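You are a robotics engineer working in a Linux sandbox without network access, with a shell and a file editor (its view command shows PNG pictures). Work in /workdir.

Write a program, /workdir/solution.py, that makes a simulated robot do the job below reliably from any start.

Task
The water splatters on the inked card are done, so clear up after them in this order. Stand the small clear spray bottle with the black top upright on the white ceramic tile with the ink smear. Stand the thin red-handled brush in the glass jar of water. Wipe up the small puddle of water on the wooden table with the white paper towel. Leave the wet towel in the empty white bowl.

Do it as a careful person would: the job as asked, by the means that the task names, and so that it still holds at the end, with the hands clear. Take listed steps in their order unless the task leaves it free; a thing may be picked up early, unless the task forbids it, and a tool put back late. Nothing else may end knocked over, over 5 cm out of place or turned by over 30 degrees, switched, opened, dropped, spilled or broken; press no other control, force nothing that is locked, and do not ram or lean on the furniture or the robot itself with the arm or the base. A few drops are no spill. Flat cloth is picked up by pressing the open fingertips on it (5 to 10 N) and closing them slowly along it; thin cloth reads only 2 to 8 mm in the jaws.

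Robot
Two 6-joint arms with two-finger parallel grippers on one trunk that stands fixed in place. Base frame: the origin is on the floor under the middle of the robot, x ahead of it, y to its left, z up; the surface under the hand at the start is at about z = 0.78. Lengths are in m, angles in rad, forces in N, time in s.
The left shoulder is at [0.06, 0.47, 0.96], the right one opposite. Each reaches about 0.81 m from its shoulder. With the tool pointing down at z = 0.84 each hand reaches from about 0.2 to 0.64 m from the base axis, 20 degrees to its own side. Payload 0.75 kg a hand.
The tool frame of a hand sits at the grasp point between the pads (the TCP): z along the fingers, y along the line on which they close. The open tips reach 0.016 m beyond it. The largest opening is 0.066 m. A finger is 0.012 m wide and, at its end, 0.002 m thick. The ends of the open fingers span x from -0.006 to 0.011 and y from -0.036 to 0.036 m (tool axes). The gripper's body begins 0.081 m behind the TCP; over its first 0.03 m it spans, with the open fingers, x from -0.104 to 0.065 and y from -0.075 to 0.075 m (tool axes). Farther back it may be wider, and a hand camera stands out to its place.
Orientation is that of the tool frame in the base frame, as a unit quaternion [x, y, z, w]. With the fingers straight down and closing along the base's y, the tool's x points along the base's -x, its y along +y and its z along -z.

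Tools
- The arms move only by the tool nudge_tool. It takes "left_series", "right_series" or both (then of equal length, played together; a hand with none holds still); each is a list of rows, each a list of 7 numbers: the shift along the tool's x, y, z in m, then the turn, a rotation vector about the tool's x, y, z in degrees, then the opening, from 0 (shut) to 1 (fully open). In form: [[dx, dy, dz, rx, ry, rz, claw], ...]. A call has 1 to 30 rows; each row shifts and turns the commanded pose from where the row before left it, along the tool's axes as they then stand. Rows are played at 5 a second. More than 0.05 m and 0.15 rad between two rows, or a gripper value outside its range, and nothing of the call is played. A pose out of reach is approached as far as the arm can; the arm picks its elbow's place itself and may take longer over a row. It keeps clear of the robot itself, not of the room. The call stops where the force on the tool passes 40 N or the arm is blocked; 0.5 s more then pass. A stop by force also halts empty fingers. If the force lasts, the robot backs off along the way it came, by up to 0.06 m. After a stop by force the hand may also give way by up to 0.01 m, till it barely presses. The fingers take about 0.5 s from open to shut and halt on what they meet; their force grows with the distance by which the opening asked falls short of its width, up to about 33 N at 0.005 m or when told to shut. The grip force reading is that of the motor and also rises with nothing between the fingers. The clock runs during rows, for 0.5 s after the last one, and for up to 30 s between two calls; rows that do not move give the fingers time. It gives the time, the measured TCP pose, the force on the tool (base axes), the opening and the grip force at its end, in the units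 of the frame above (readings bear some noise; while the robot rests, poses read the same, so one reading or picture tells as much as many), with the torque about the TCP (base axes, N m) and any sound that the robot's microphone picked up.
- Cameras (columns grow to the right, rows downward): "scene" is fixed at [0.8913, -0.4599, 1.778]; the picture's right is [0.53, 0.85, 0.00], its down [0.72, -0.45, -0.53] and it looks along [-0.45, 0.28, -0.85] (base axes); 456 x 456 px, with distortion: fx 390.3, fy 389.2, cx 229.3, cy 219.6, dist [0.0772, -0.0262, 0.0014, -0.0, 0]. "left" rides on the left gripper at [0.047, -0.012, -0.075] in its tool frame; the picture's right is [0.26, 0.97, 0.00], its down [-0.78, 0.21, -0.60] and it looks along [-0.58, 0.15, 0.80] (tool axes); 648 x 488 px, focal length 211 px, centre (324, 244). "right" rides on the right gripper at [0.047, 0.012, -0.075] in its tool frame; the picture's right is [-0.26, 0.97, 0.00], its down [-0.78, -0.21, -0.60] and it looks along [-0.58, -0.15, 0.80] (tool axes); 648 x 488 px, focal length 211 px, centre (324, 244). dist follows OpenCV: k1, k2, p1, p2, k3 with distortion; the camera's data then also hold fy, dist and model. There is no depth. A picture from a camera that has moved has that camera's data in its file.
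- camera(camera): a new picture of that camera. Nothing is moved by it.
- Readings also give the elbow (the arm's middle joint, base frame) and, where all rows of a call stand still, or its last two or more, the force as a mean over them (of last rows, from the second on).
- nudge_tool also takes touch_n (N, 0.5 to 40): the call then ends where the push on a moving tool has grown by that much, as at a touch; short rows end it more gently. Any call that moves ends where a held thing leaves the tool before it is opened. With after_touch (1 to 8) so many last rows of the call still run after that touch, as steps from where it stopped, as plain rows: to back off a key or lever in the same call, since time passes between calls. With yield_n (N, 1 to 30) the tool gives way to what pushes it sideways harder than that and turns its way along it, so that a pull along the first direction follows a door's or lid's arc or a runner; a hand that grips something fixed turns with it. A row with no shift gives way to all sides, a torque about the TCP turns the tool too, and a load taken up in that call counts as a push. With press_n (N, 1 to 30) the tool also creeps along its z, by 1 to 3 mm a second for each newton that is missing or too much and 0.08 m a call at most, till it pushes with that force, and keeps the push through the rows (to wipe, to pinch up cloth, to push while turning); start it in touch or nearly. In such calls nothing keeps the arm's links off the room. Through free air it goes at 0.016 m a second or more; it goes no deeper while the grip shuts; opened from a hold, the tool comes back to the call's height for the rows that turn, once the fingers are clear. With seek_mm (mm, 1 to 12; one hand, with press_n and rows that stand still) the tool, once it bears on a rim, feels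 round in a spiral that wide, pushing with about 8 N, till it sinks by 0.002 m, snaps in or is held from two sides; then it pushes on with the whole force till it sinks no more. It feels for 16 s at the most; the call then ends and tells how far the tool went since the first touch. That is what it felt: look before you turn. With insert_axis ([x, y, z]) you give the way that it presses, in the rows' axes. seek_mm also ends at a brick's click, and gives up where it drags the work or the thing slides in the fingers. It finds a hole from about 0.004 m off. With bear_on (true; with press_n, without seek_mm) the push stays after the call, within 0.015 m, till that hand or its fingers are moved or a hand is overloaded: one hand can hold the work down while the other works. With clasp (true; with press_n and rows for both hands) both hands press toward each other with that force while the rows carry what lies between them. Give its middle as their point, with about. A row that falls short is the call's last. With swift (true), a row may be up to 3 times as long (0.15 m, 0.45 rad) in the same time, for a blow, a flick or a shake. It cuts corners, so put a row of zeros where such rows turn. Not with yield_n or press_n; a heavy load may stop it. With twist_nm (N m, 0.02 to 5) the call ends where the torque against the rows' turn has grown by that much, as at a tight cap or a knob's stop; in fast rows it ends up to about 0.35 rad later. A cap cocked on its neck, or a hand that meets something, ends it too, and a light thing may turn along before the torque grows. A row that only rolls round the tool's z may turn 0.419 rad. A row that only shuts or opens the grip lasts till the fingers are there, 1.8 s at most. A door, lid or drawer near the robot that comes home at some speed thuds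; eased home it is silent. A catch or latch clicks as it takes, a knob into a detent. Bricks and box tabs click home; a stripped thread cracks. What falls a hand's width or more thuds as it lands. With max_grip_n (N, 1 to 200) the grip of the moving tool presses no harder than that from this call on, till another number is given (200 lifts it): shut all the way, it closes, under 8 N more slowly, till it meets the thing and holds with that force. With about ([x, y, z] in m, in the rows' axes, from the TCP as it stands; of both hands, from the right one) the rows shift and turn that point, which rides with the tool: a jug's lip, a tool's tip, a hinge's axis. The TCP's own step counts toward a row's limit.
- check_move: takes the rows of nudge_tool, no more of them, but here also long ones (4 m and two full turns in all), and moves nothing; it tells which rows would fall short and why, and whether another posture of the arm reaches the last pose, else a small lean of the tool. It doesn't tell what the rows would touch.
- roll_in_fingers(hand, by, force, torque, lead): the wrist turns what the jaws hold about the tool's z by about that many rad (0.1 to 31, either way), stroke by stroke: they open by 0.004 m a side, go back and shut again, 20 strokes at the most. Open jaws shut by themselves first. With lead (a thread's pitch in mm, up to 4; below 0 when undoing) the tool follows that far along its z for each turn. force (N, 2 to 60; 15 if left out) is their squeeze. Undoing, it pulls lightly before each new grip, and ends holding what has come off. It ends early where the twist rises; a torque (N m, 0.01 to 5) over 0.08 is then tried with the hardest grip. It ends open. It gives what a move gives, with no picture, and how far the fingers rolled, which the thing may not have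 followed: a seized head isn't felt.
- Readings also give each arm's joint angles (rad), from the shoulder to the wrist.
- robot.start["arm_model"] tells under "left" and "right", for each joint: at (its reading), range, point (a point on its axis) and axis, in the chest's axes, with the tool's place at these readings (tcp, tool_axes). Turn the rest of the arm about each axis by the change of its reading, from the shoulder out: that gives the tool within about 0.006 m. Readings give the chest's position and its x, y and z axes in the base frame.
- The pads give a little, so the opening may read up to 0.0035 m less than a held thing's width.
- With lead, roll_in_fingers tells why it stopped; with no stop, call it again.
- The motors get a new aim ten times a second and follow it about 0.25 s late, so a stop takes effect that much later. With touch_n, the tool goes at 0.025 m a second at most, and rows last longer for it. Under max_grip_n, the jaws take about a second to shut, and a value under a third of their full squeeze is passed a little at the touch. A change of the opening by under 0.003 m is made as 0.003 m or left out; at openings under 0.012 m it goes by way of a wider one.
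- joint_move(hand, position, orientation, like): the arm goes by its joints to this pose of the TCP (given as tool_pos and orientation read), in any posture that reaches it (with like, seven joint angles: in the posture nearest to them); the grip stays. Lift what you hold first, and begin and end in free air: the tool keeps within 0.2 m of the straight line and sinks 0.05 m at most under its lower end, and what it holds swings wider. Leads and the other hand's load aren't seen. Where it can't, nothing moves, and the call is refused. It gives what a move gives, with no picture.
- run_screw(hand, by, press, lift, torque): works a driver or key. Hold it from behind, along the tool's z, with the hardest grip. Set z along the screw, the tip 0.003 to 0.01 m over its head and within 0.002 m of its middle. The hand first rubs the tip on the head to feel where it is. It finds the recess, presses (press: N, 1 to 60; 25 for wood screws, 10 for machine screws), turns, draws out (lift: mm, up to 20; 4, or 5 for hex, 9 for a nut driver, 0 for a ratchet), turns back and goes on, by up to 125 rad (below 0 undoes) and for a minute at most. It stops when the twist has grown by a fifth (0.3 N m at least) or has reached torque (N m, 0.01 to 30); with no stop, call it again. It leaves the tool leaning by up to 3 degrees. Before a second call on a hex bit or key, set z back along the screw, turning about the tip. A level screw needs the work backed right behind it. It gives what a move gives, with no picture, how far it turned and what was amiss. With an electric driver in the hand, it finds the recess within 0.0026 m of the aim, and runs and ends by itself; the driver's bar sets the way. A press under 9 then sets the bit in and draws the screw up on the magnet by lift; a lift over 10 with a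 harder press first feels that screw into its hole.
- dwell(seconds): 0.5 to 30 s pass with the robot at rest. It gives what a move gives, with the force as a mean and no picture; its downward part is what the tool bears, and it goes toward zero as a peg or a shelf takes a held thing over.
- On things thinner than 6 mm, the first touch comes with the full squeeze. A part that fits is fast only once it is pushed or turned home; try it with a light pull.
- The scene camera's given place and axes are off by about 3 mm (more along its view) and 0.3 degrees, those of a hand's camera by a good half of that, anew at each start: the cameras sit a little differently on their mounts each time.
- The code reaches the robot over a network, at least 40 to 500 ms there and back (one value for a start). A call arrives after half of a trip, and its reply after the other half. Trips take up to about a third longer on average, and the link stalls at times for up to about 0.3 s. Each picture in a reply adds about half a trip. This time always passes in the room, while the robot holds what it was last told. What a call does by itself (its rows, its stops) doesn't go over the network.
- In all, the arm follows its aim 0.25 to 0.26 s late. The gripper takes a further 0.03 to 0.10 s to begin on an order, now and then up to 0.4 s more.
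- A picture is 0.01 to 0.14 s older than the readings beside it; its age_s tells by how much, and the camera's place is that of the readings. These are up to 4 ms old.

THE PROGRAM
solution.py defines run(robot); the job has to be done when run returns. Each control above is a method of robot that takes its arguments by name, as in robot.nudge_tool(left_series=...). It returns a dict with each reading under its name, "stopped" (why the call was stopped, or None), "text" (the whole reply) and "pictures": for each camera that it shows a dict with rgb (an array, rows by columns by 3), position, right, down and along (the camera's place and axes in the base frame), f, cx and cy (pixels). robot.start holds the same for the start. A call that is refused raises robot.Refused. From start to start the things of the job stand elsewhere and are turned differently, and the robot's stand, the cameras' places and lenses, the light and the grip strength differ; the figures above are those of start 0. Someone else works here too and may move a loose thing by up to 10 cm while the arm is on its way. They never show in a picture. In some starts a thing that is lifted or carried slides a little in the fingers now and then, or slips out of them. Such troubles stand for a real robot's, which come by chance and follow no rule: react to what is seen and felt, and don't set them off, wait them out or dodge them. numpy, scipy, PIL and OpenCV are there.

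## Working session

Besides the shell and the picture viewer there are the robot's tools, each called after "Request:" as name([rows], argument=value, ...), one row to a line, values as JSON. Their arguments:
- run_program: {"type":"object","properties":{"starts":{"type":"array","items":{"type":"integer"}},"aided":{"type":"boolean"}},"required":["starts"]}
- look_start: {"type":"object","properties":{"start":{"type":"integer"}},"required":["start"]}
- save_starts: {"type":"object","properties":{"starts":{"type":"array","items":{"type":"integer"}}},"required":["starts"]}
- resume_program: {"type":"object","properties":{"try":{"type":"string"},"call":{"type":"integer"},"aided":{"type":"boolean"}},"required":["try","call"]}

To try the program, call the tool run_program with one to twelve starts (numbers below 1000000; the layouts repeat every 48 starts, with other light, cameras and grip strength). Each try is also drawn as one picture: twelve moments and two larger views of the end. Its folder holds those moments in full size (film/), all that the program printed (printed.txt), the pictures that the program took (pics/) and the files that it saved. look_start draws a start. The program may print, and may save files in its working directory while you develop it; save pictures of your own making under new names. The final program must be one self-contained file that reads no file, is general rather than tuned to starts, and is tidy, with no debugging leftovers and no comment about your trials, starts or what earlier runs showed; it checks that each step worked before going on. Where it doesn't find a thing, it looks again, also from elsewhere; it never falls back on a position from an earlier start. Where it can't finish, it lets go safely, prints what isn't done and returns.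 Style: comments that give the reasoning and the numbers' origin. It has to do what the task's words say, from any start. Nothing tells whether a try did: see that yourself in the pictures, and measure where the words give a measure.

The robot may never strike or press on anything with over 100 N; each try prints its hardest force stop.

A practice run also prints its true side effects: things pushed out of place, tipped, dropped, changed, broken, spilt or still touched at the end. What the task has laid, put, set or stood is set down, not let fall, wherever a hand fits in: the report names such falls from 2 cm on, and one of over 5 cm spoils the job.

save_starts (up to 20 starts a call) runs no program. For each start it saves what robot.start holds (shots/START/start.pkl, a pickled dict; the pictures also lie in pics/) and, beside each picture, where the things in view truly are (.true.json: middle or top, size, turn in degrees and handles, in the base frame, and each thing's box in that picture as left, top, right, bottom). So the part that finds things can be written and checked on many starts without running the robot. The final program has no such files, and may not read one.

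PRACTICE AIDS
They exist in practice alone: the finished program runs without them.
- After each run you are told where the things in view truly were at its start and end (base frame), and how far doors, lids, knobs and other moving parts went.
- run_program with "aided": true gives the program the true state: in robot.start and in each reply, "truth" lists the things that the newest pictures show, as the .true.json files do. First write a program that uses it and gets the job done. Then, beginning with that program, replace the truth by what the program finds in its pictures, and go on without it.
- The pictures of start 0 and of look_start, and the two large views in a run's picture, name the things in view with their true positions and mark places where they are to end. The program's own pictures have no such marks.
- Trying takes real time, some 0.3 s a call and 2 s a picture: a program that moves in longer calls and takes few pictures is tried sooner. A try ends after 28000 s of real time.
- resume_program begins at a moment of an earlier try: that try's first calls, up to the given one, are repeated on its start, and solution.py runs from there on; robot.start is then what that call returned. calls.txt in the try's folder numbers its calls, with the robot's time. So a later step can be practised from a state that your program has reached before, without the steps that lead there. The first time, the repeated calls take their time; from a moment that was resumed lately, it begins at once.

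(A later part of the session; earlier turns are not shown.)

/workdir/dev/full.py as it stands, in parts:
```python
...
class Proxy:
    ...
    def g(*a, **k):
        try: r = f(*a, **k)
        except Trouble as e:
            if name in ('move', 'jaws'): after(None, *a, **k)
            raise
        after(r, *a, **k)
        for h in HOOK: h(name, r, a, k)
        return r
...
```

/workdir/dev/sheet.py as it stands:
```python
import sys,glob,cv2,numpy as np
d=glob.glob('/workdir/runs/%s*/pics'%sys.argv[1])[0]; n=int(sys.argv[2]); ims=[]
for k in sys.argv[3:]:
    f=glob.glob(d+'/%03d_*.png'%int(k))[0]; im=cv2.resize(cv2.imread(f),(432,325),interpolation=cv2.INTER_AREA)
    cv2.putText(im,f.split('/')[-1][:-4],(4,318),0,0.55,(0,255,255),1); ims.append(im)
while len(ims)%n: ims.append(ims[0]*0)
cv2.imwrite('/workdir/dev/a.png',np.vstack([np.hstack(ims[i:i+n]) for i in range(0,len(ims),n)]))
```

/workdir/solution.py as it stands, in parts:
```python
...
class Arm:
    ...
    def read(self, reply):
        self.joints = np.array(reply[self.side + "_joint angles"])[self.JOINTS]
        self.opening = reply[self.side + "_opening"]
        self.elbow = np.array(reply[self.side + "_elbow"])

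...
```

View /workdir/dev/a.png

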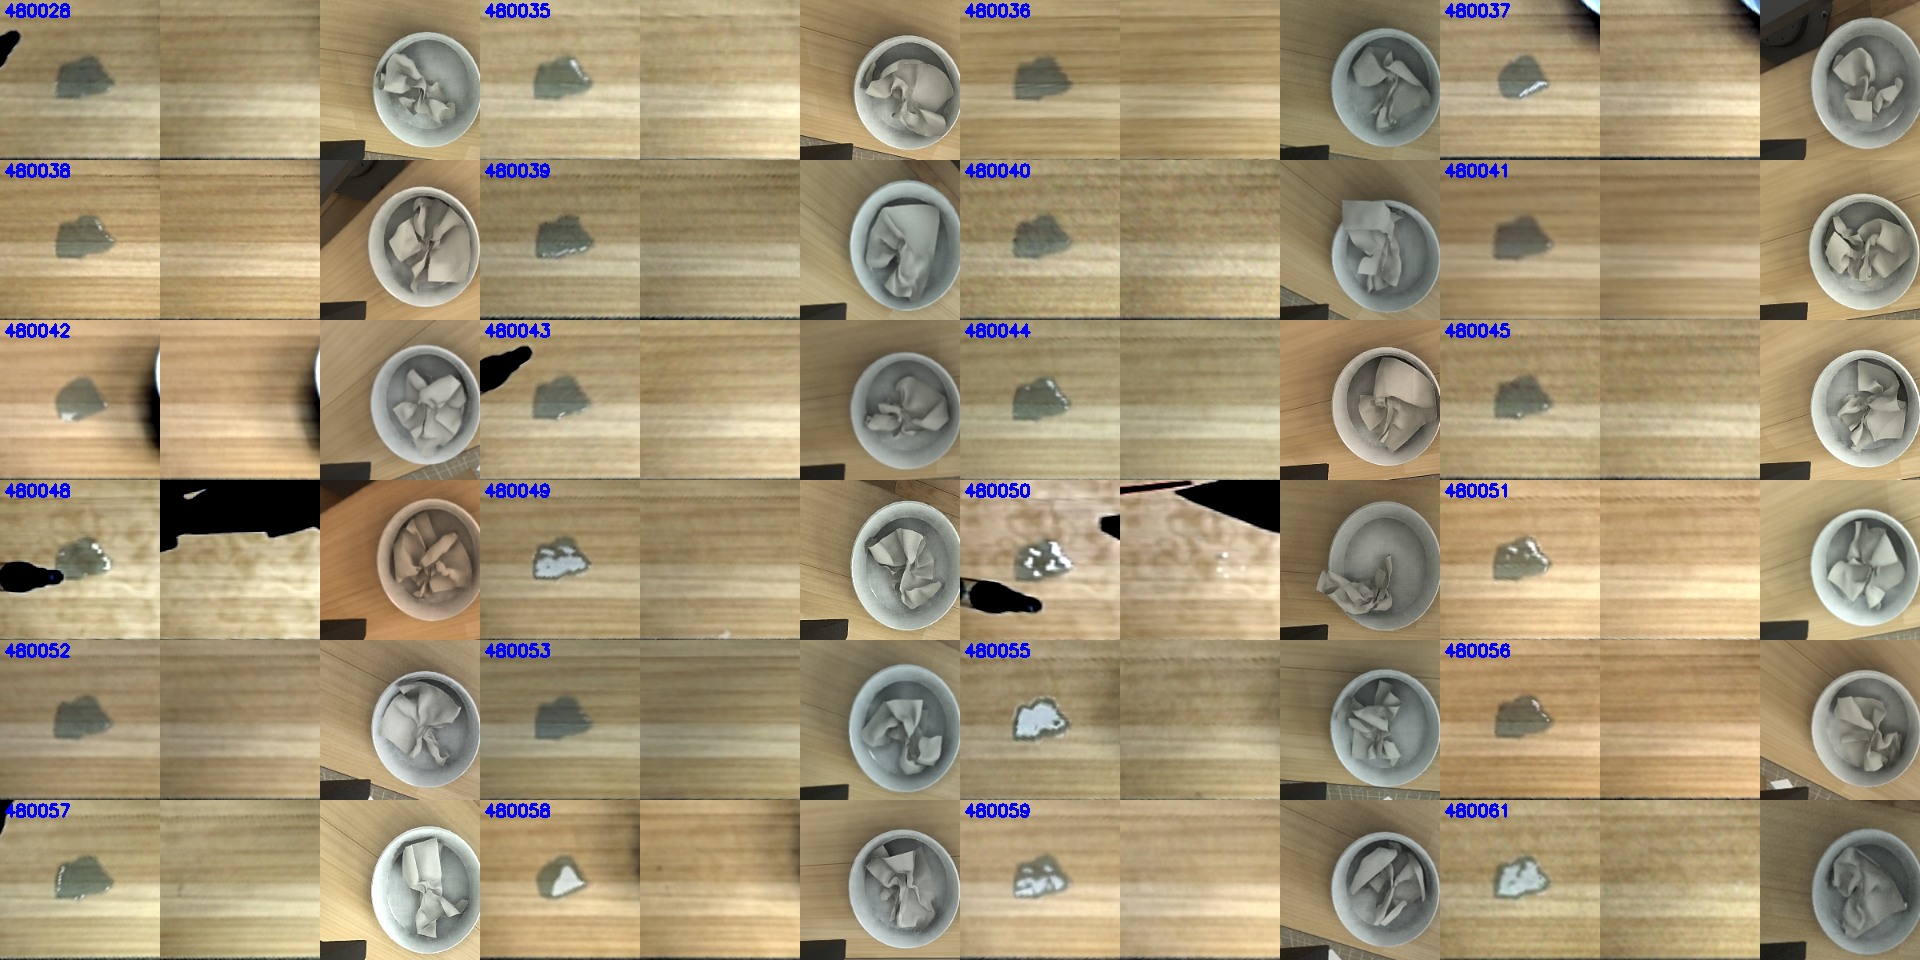

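```bash
cd /workdir/dev; for s in 480049 480050; do ls ../runs/039_start$s/pics/*.png | sed 's/.*\///;s/.png//' | tr '\n' ' '; echo; done
```

```text
000_left 000_right 000_scene 004_left 006_left 009_left 011_left 015_right 018_right 020_right 023_right 027_left 028_scene 033_right 038_right 040_right 045_right 057_left 058_scene 063_right 067_right 071_right 077_right 079_right 083_right 084_left 085_scene 087_right 088_left 089_scene 099_right 100_scene 102_right 103_scene 107_right 109_right 117_right 118_scene 122_right 125_right 127_right 139_right 140_left 141_scene 143_right 144_left 145_scene 147_right 148_left 149_scene 157_right 158_scene 161_left 162_scene 164_left 165_scene 169_left 183_left 184_scene 188_left 199_left 200_scene 202_left 203_scene 207_left 232_right 233_scene 238_left 239_right 240_scene 242_left 243_right 244_scene 251_left 252_scene 255_right 256_scene 258_right 259_scene 
000_left 000_right 000_scene 004_left 006_left 009_left 011_left 015_right 018_right 020_right 023_right 026_right 027_scene 031_right 035_right 038_right 043_right 045_right 049_right 050_left 051_scene 053_right 054_left 055_scene 066_right 067_scene 069_right 070_scene 074_right 076_right 078_right 092_right 093_left 094_scene 096_right 097_left 098_scene 100_right 101_left 102_scene 110_right 111_scene 114_left 115_scene 117_left 118_scene 122_left 136_left 137_scene 141_left 167_right 168_scene 187_right 188_scene 193_left 194_right 195_scene 197_left 198_right 199_scene 206_left 207_scene 210_right 211_scene 213_right 214_scene 
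```

```bash
cd /workdir/dev; python sheet.py 039_start480049 4 40 45 57 58; cp a.png b.png; python sheet.py 039_start480050 4 187 193 194 195 197 198 199 206; python -c "
import cv2,numpy as np; cv2.imwrite('a.png',np.vstack([cv2.imread('b.png'),cv2.imread('a.png')]))"
```

```text
(no output)
```

View /workdir/dev/a.png

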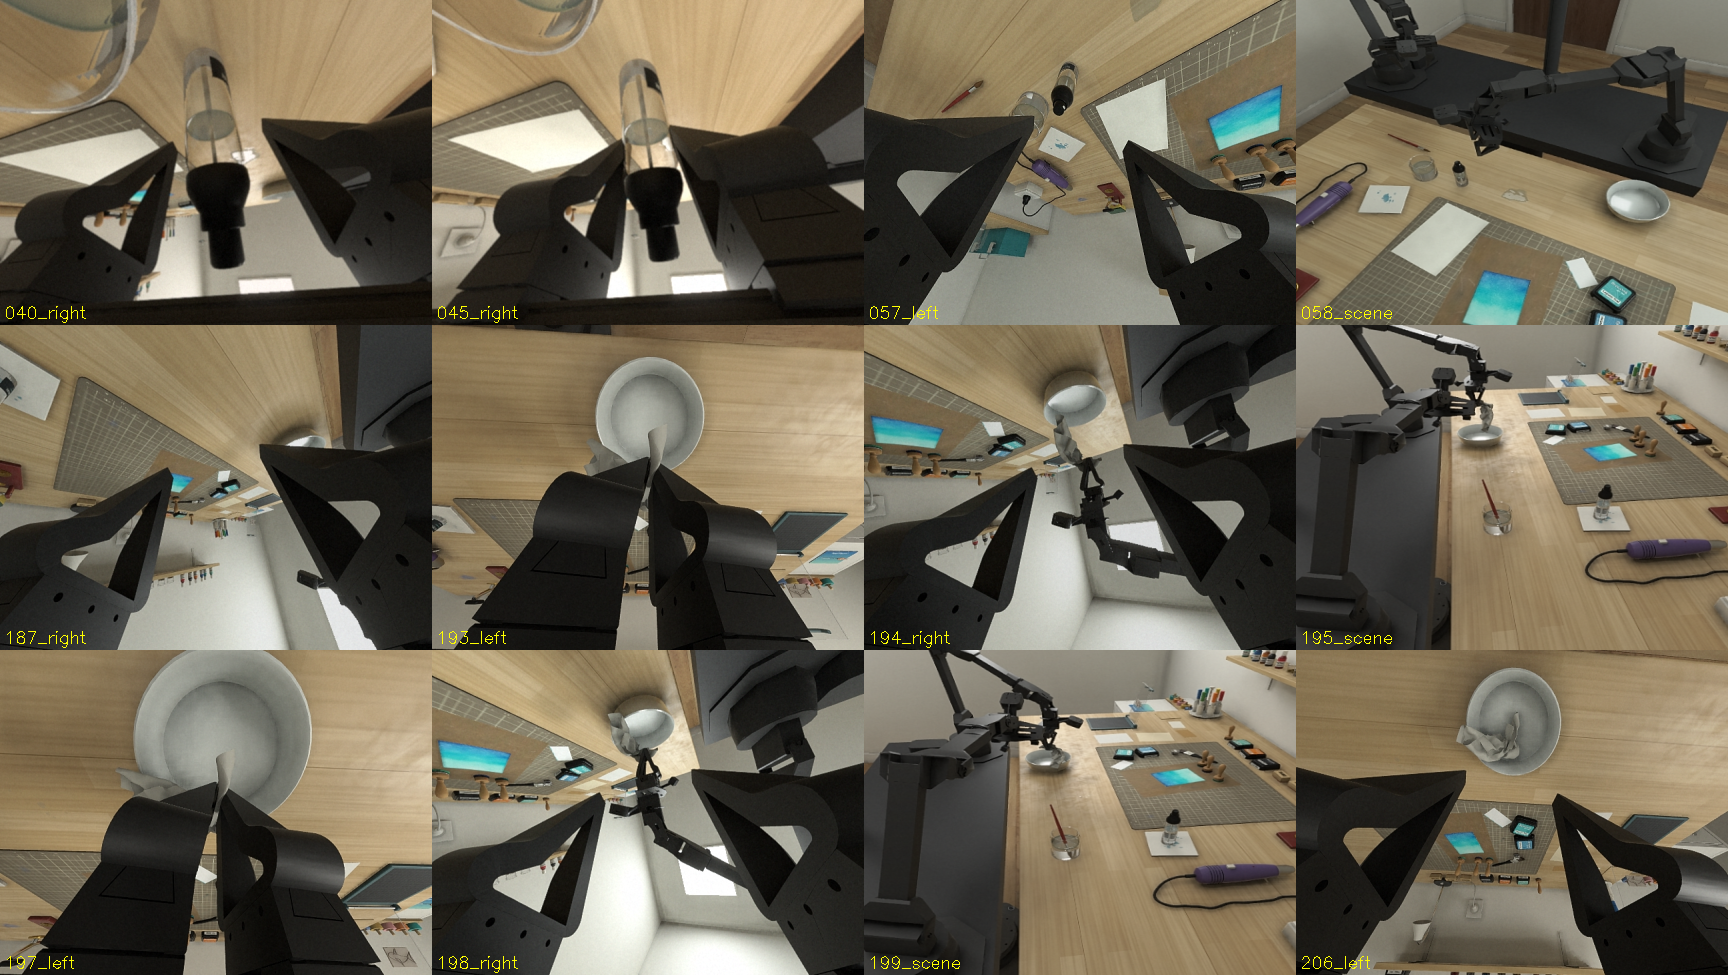

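```bash
cd /workdir; for d in runs/03[6-9]_*; do cmp -s $d/solution.py solution.py || echo differs $d; done; cat runs/03[6-9]_*/printed.txt | sed 's/row [0-9]*/row/' | sort | uniq -c
grep -niE "start [0-9]|trial run|earlier run|debug|todo|practice|truth" solution.py; grep -nE "^import|^from" solution.py; awk 'length>120' solution.py | wc -l
cd dev; cat > t9.py <<'E'
import glob,cv2,numpy as np
rows=[]
for d in sorted(glob.glob('/workdir/runs/03[6-9]_*')):
    if '(left hand)' not in open(d+'/printed.txt').read(): continue
    fs=sorted(glob.glob(d+'/pics/*.png'))[11:]
    # pictures of the left hand taken alone: approaches, seat checks and pinches
    solo=[f for f,g in zip(fs,fs[1:]) if 'left' in f and int(g.split('/')[-1][:3])-int(f.split('/')[-1][:3])>1]
    ims=[]
    for f in solo[:9]:
        im=cv2.resize(cv2.imread(f),(200,150),interpolation=cv2.INTER_AREA); cv2.putText(im,d[-2:]+' '+f.split('/')[-1][:3],(4,145),0,0.5,(0,255,255),1); ims.append(im)
    print(d[-6:],len(solo)); rows.append(np.hstack(ims+[ims[0]*0]*(9-len(ims))))
cv2.imwrite('a.png',np.vstack(rows))
E
python t9.py
```

```text
      8 Trouble: stopped in row (left hand): the held thing left the tool; the commanded pose is now the measured one
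      2 Trouble: stopped in row (right hand): the held thing left the tool; the commanded pose is now the measured one
     11 Trouble: the brush is no longer where it was
13:import contextlib
14:import copy
15:import itertools
16:from collections import namedtuple
18:import cv2
19:import numpy as np
20:from scipy import ndimage
21:from scipy.spatial.transform import Rotation
0
480020 3
480024 3
480027 3
480022 3
480036 3
480040 3
480049 3
480061 3
```

View /workdir/dev/a.png

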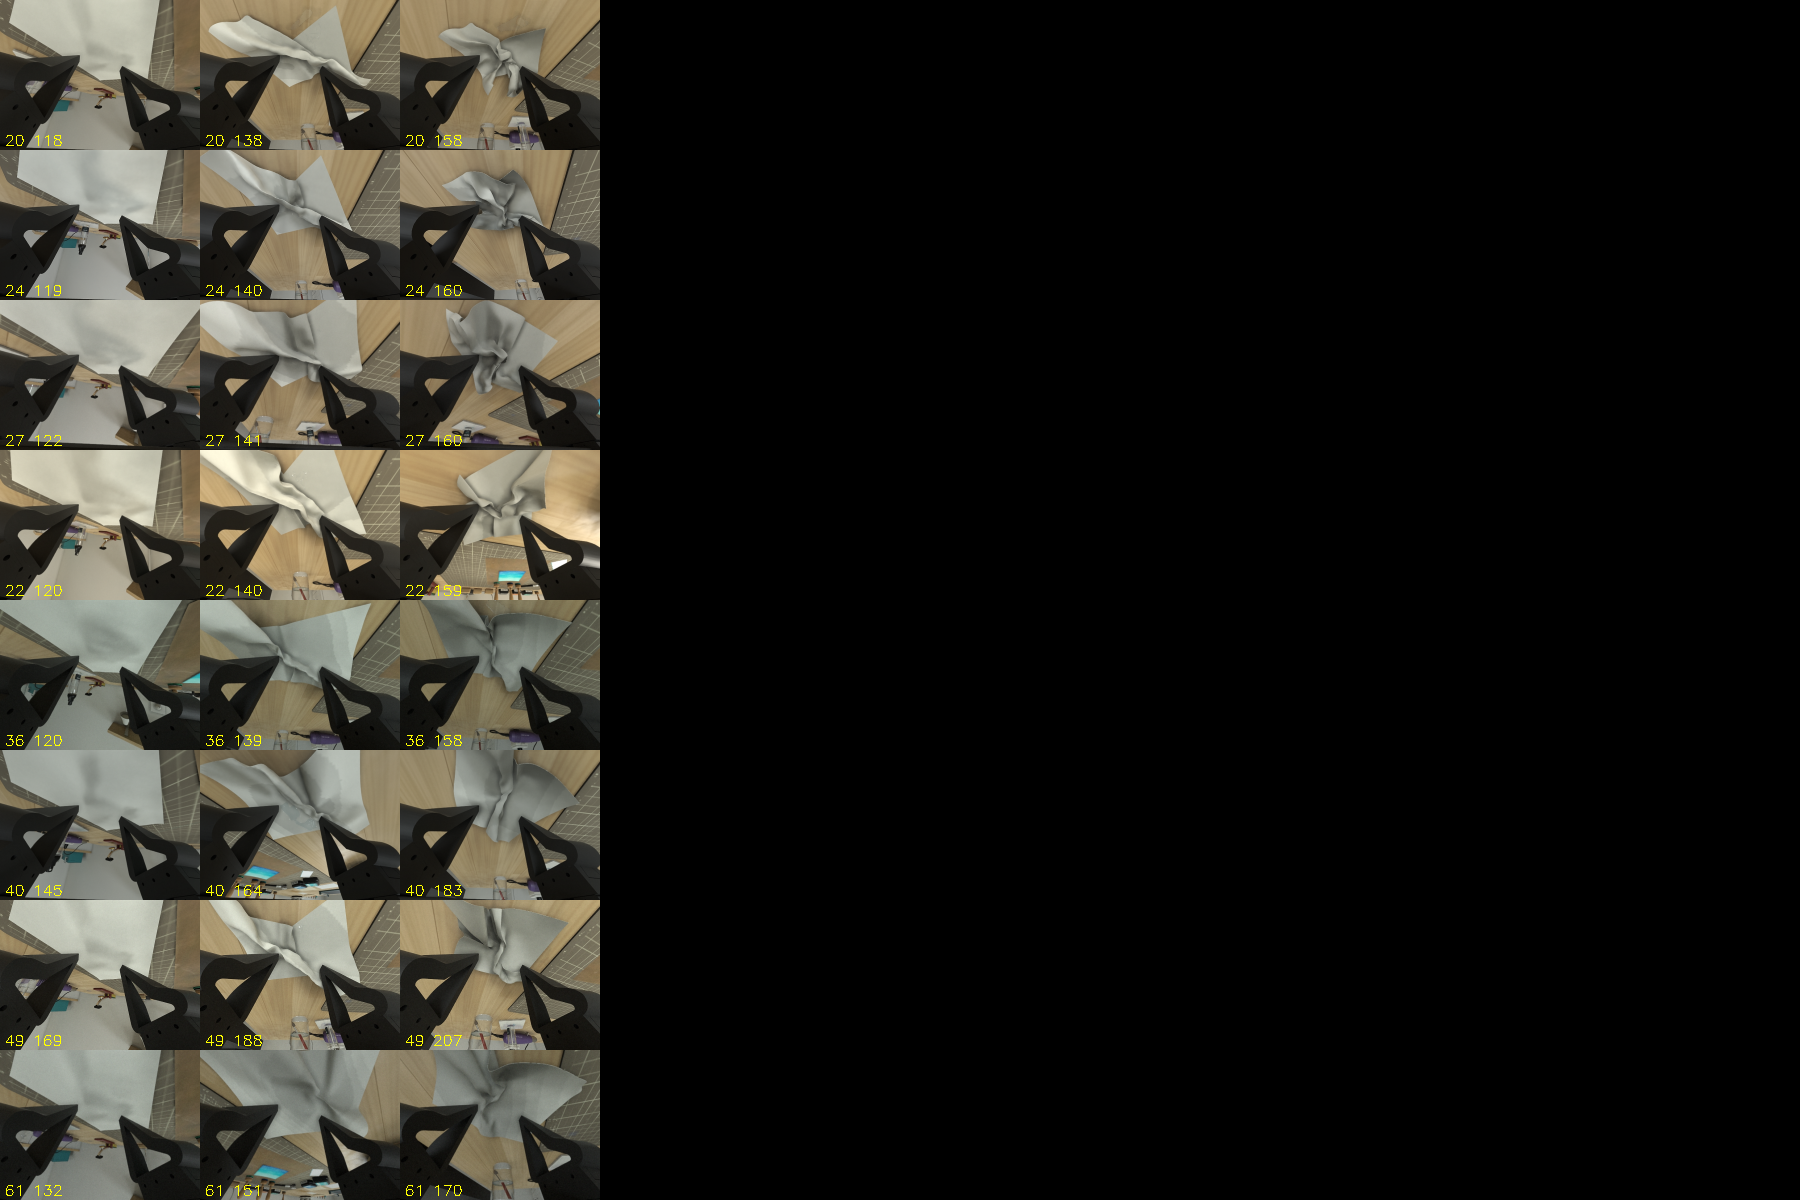

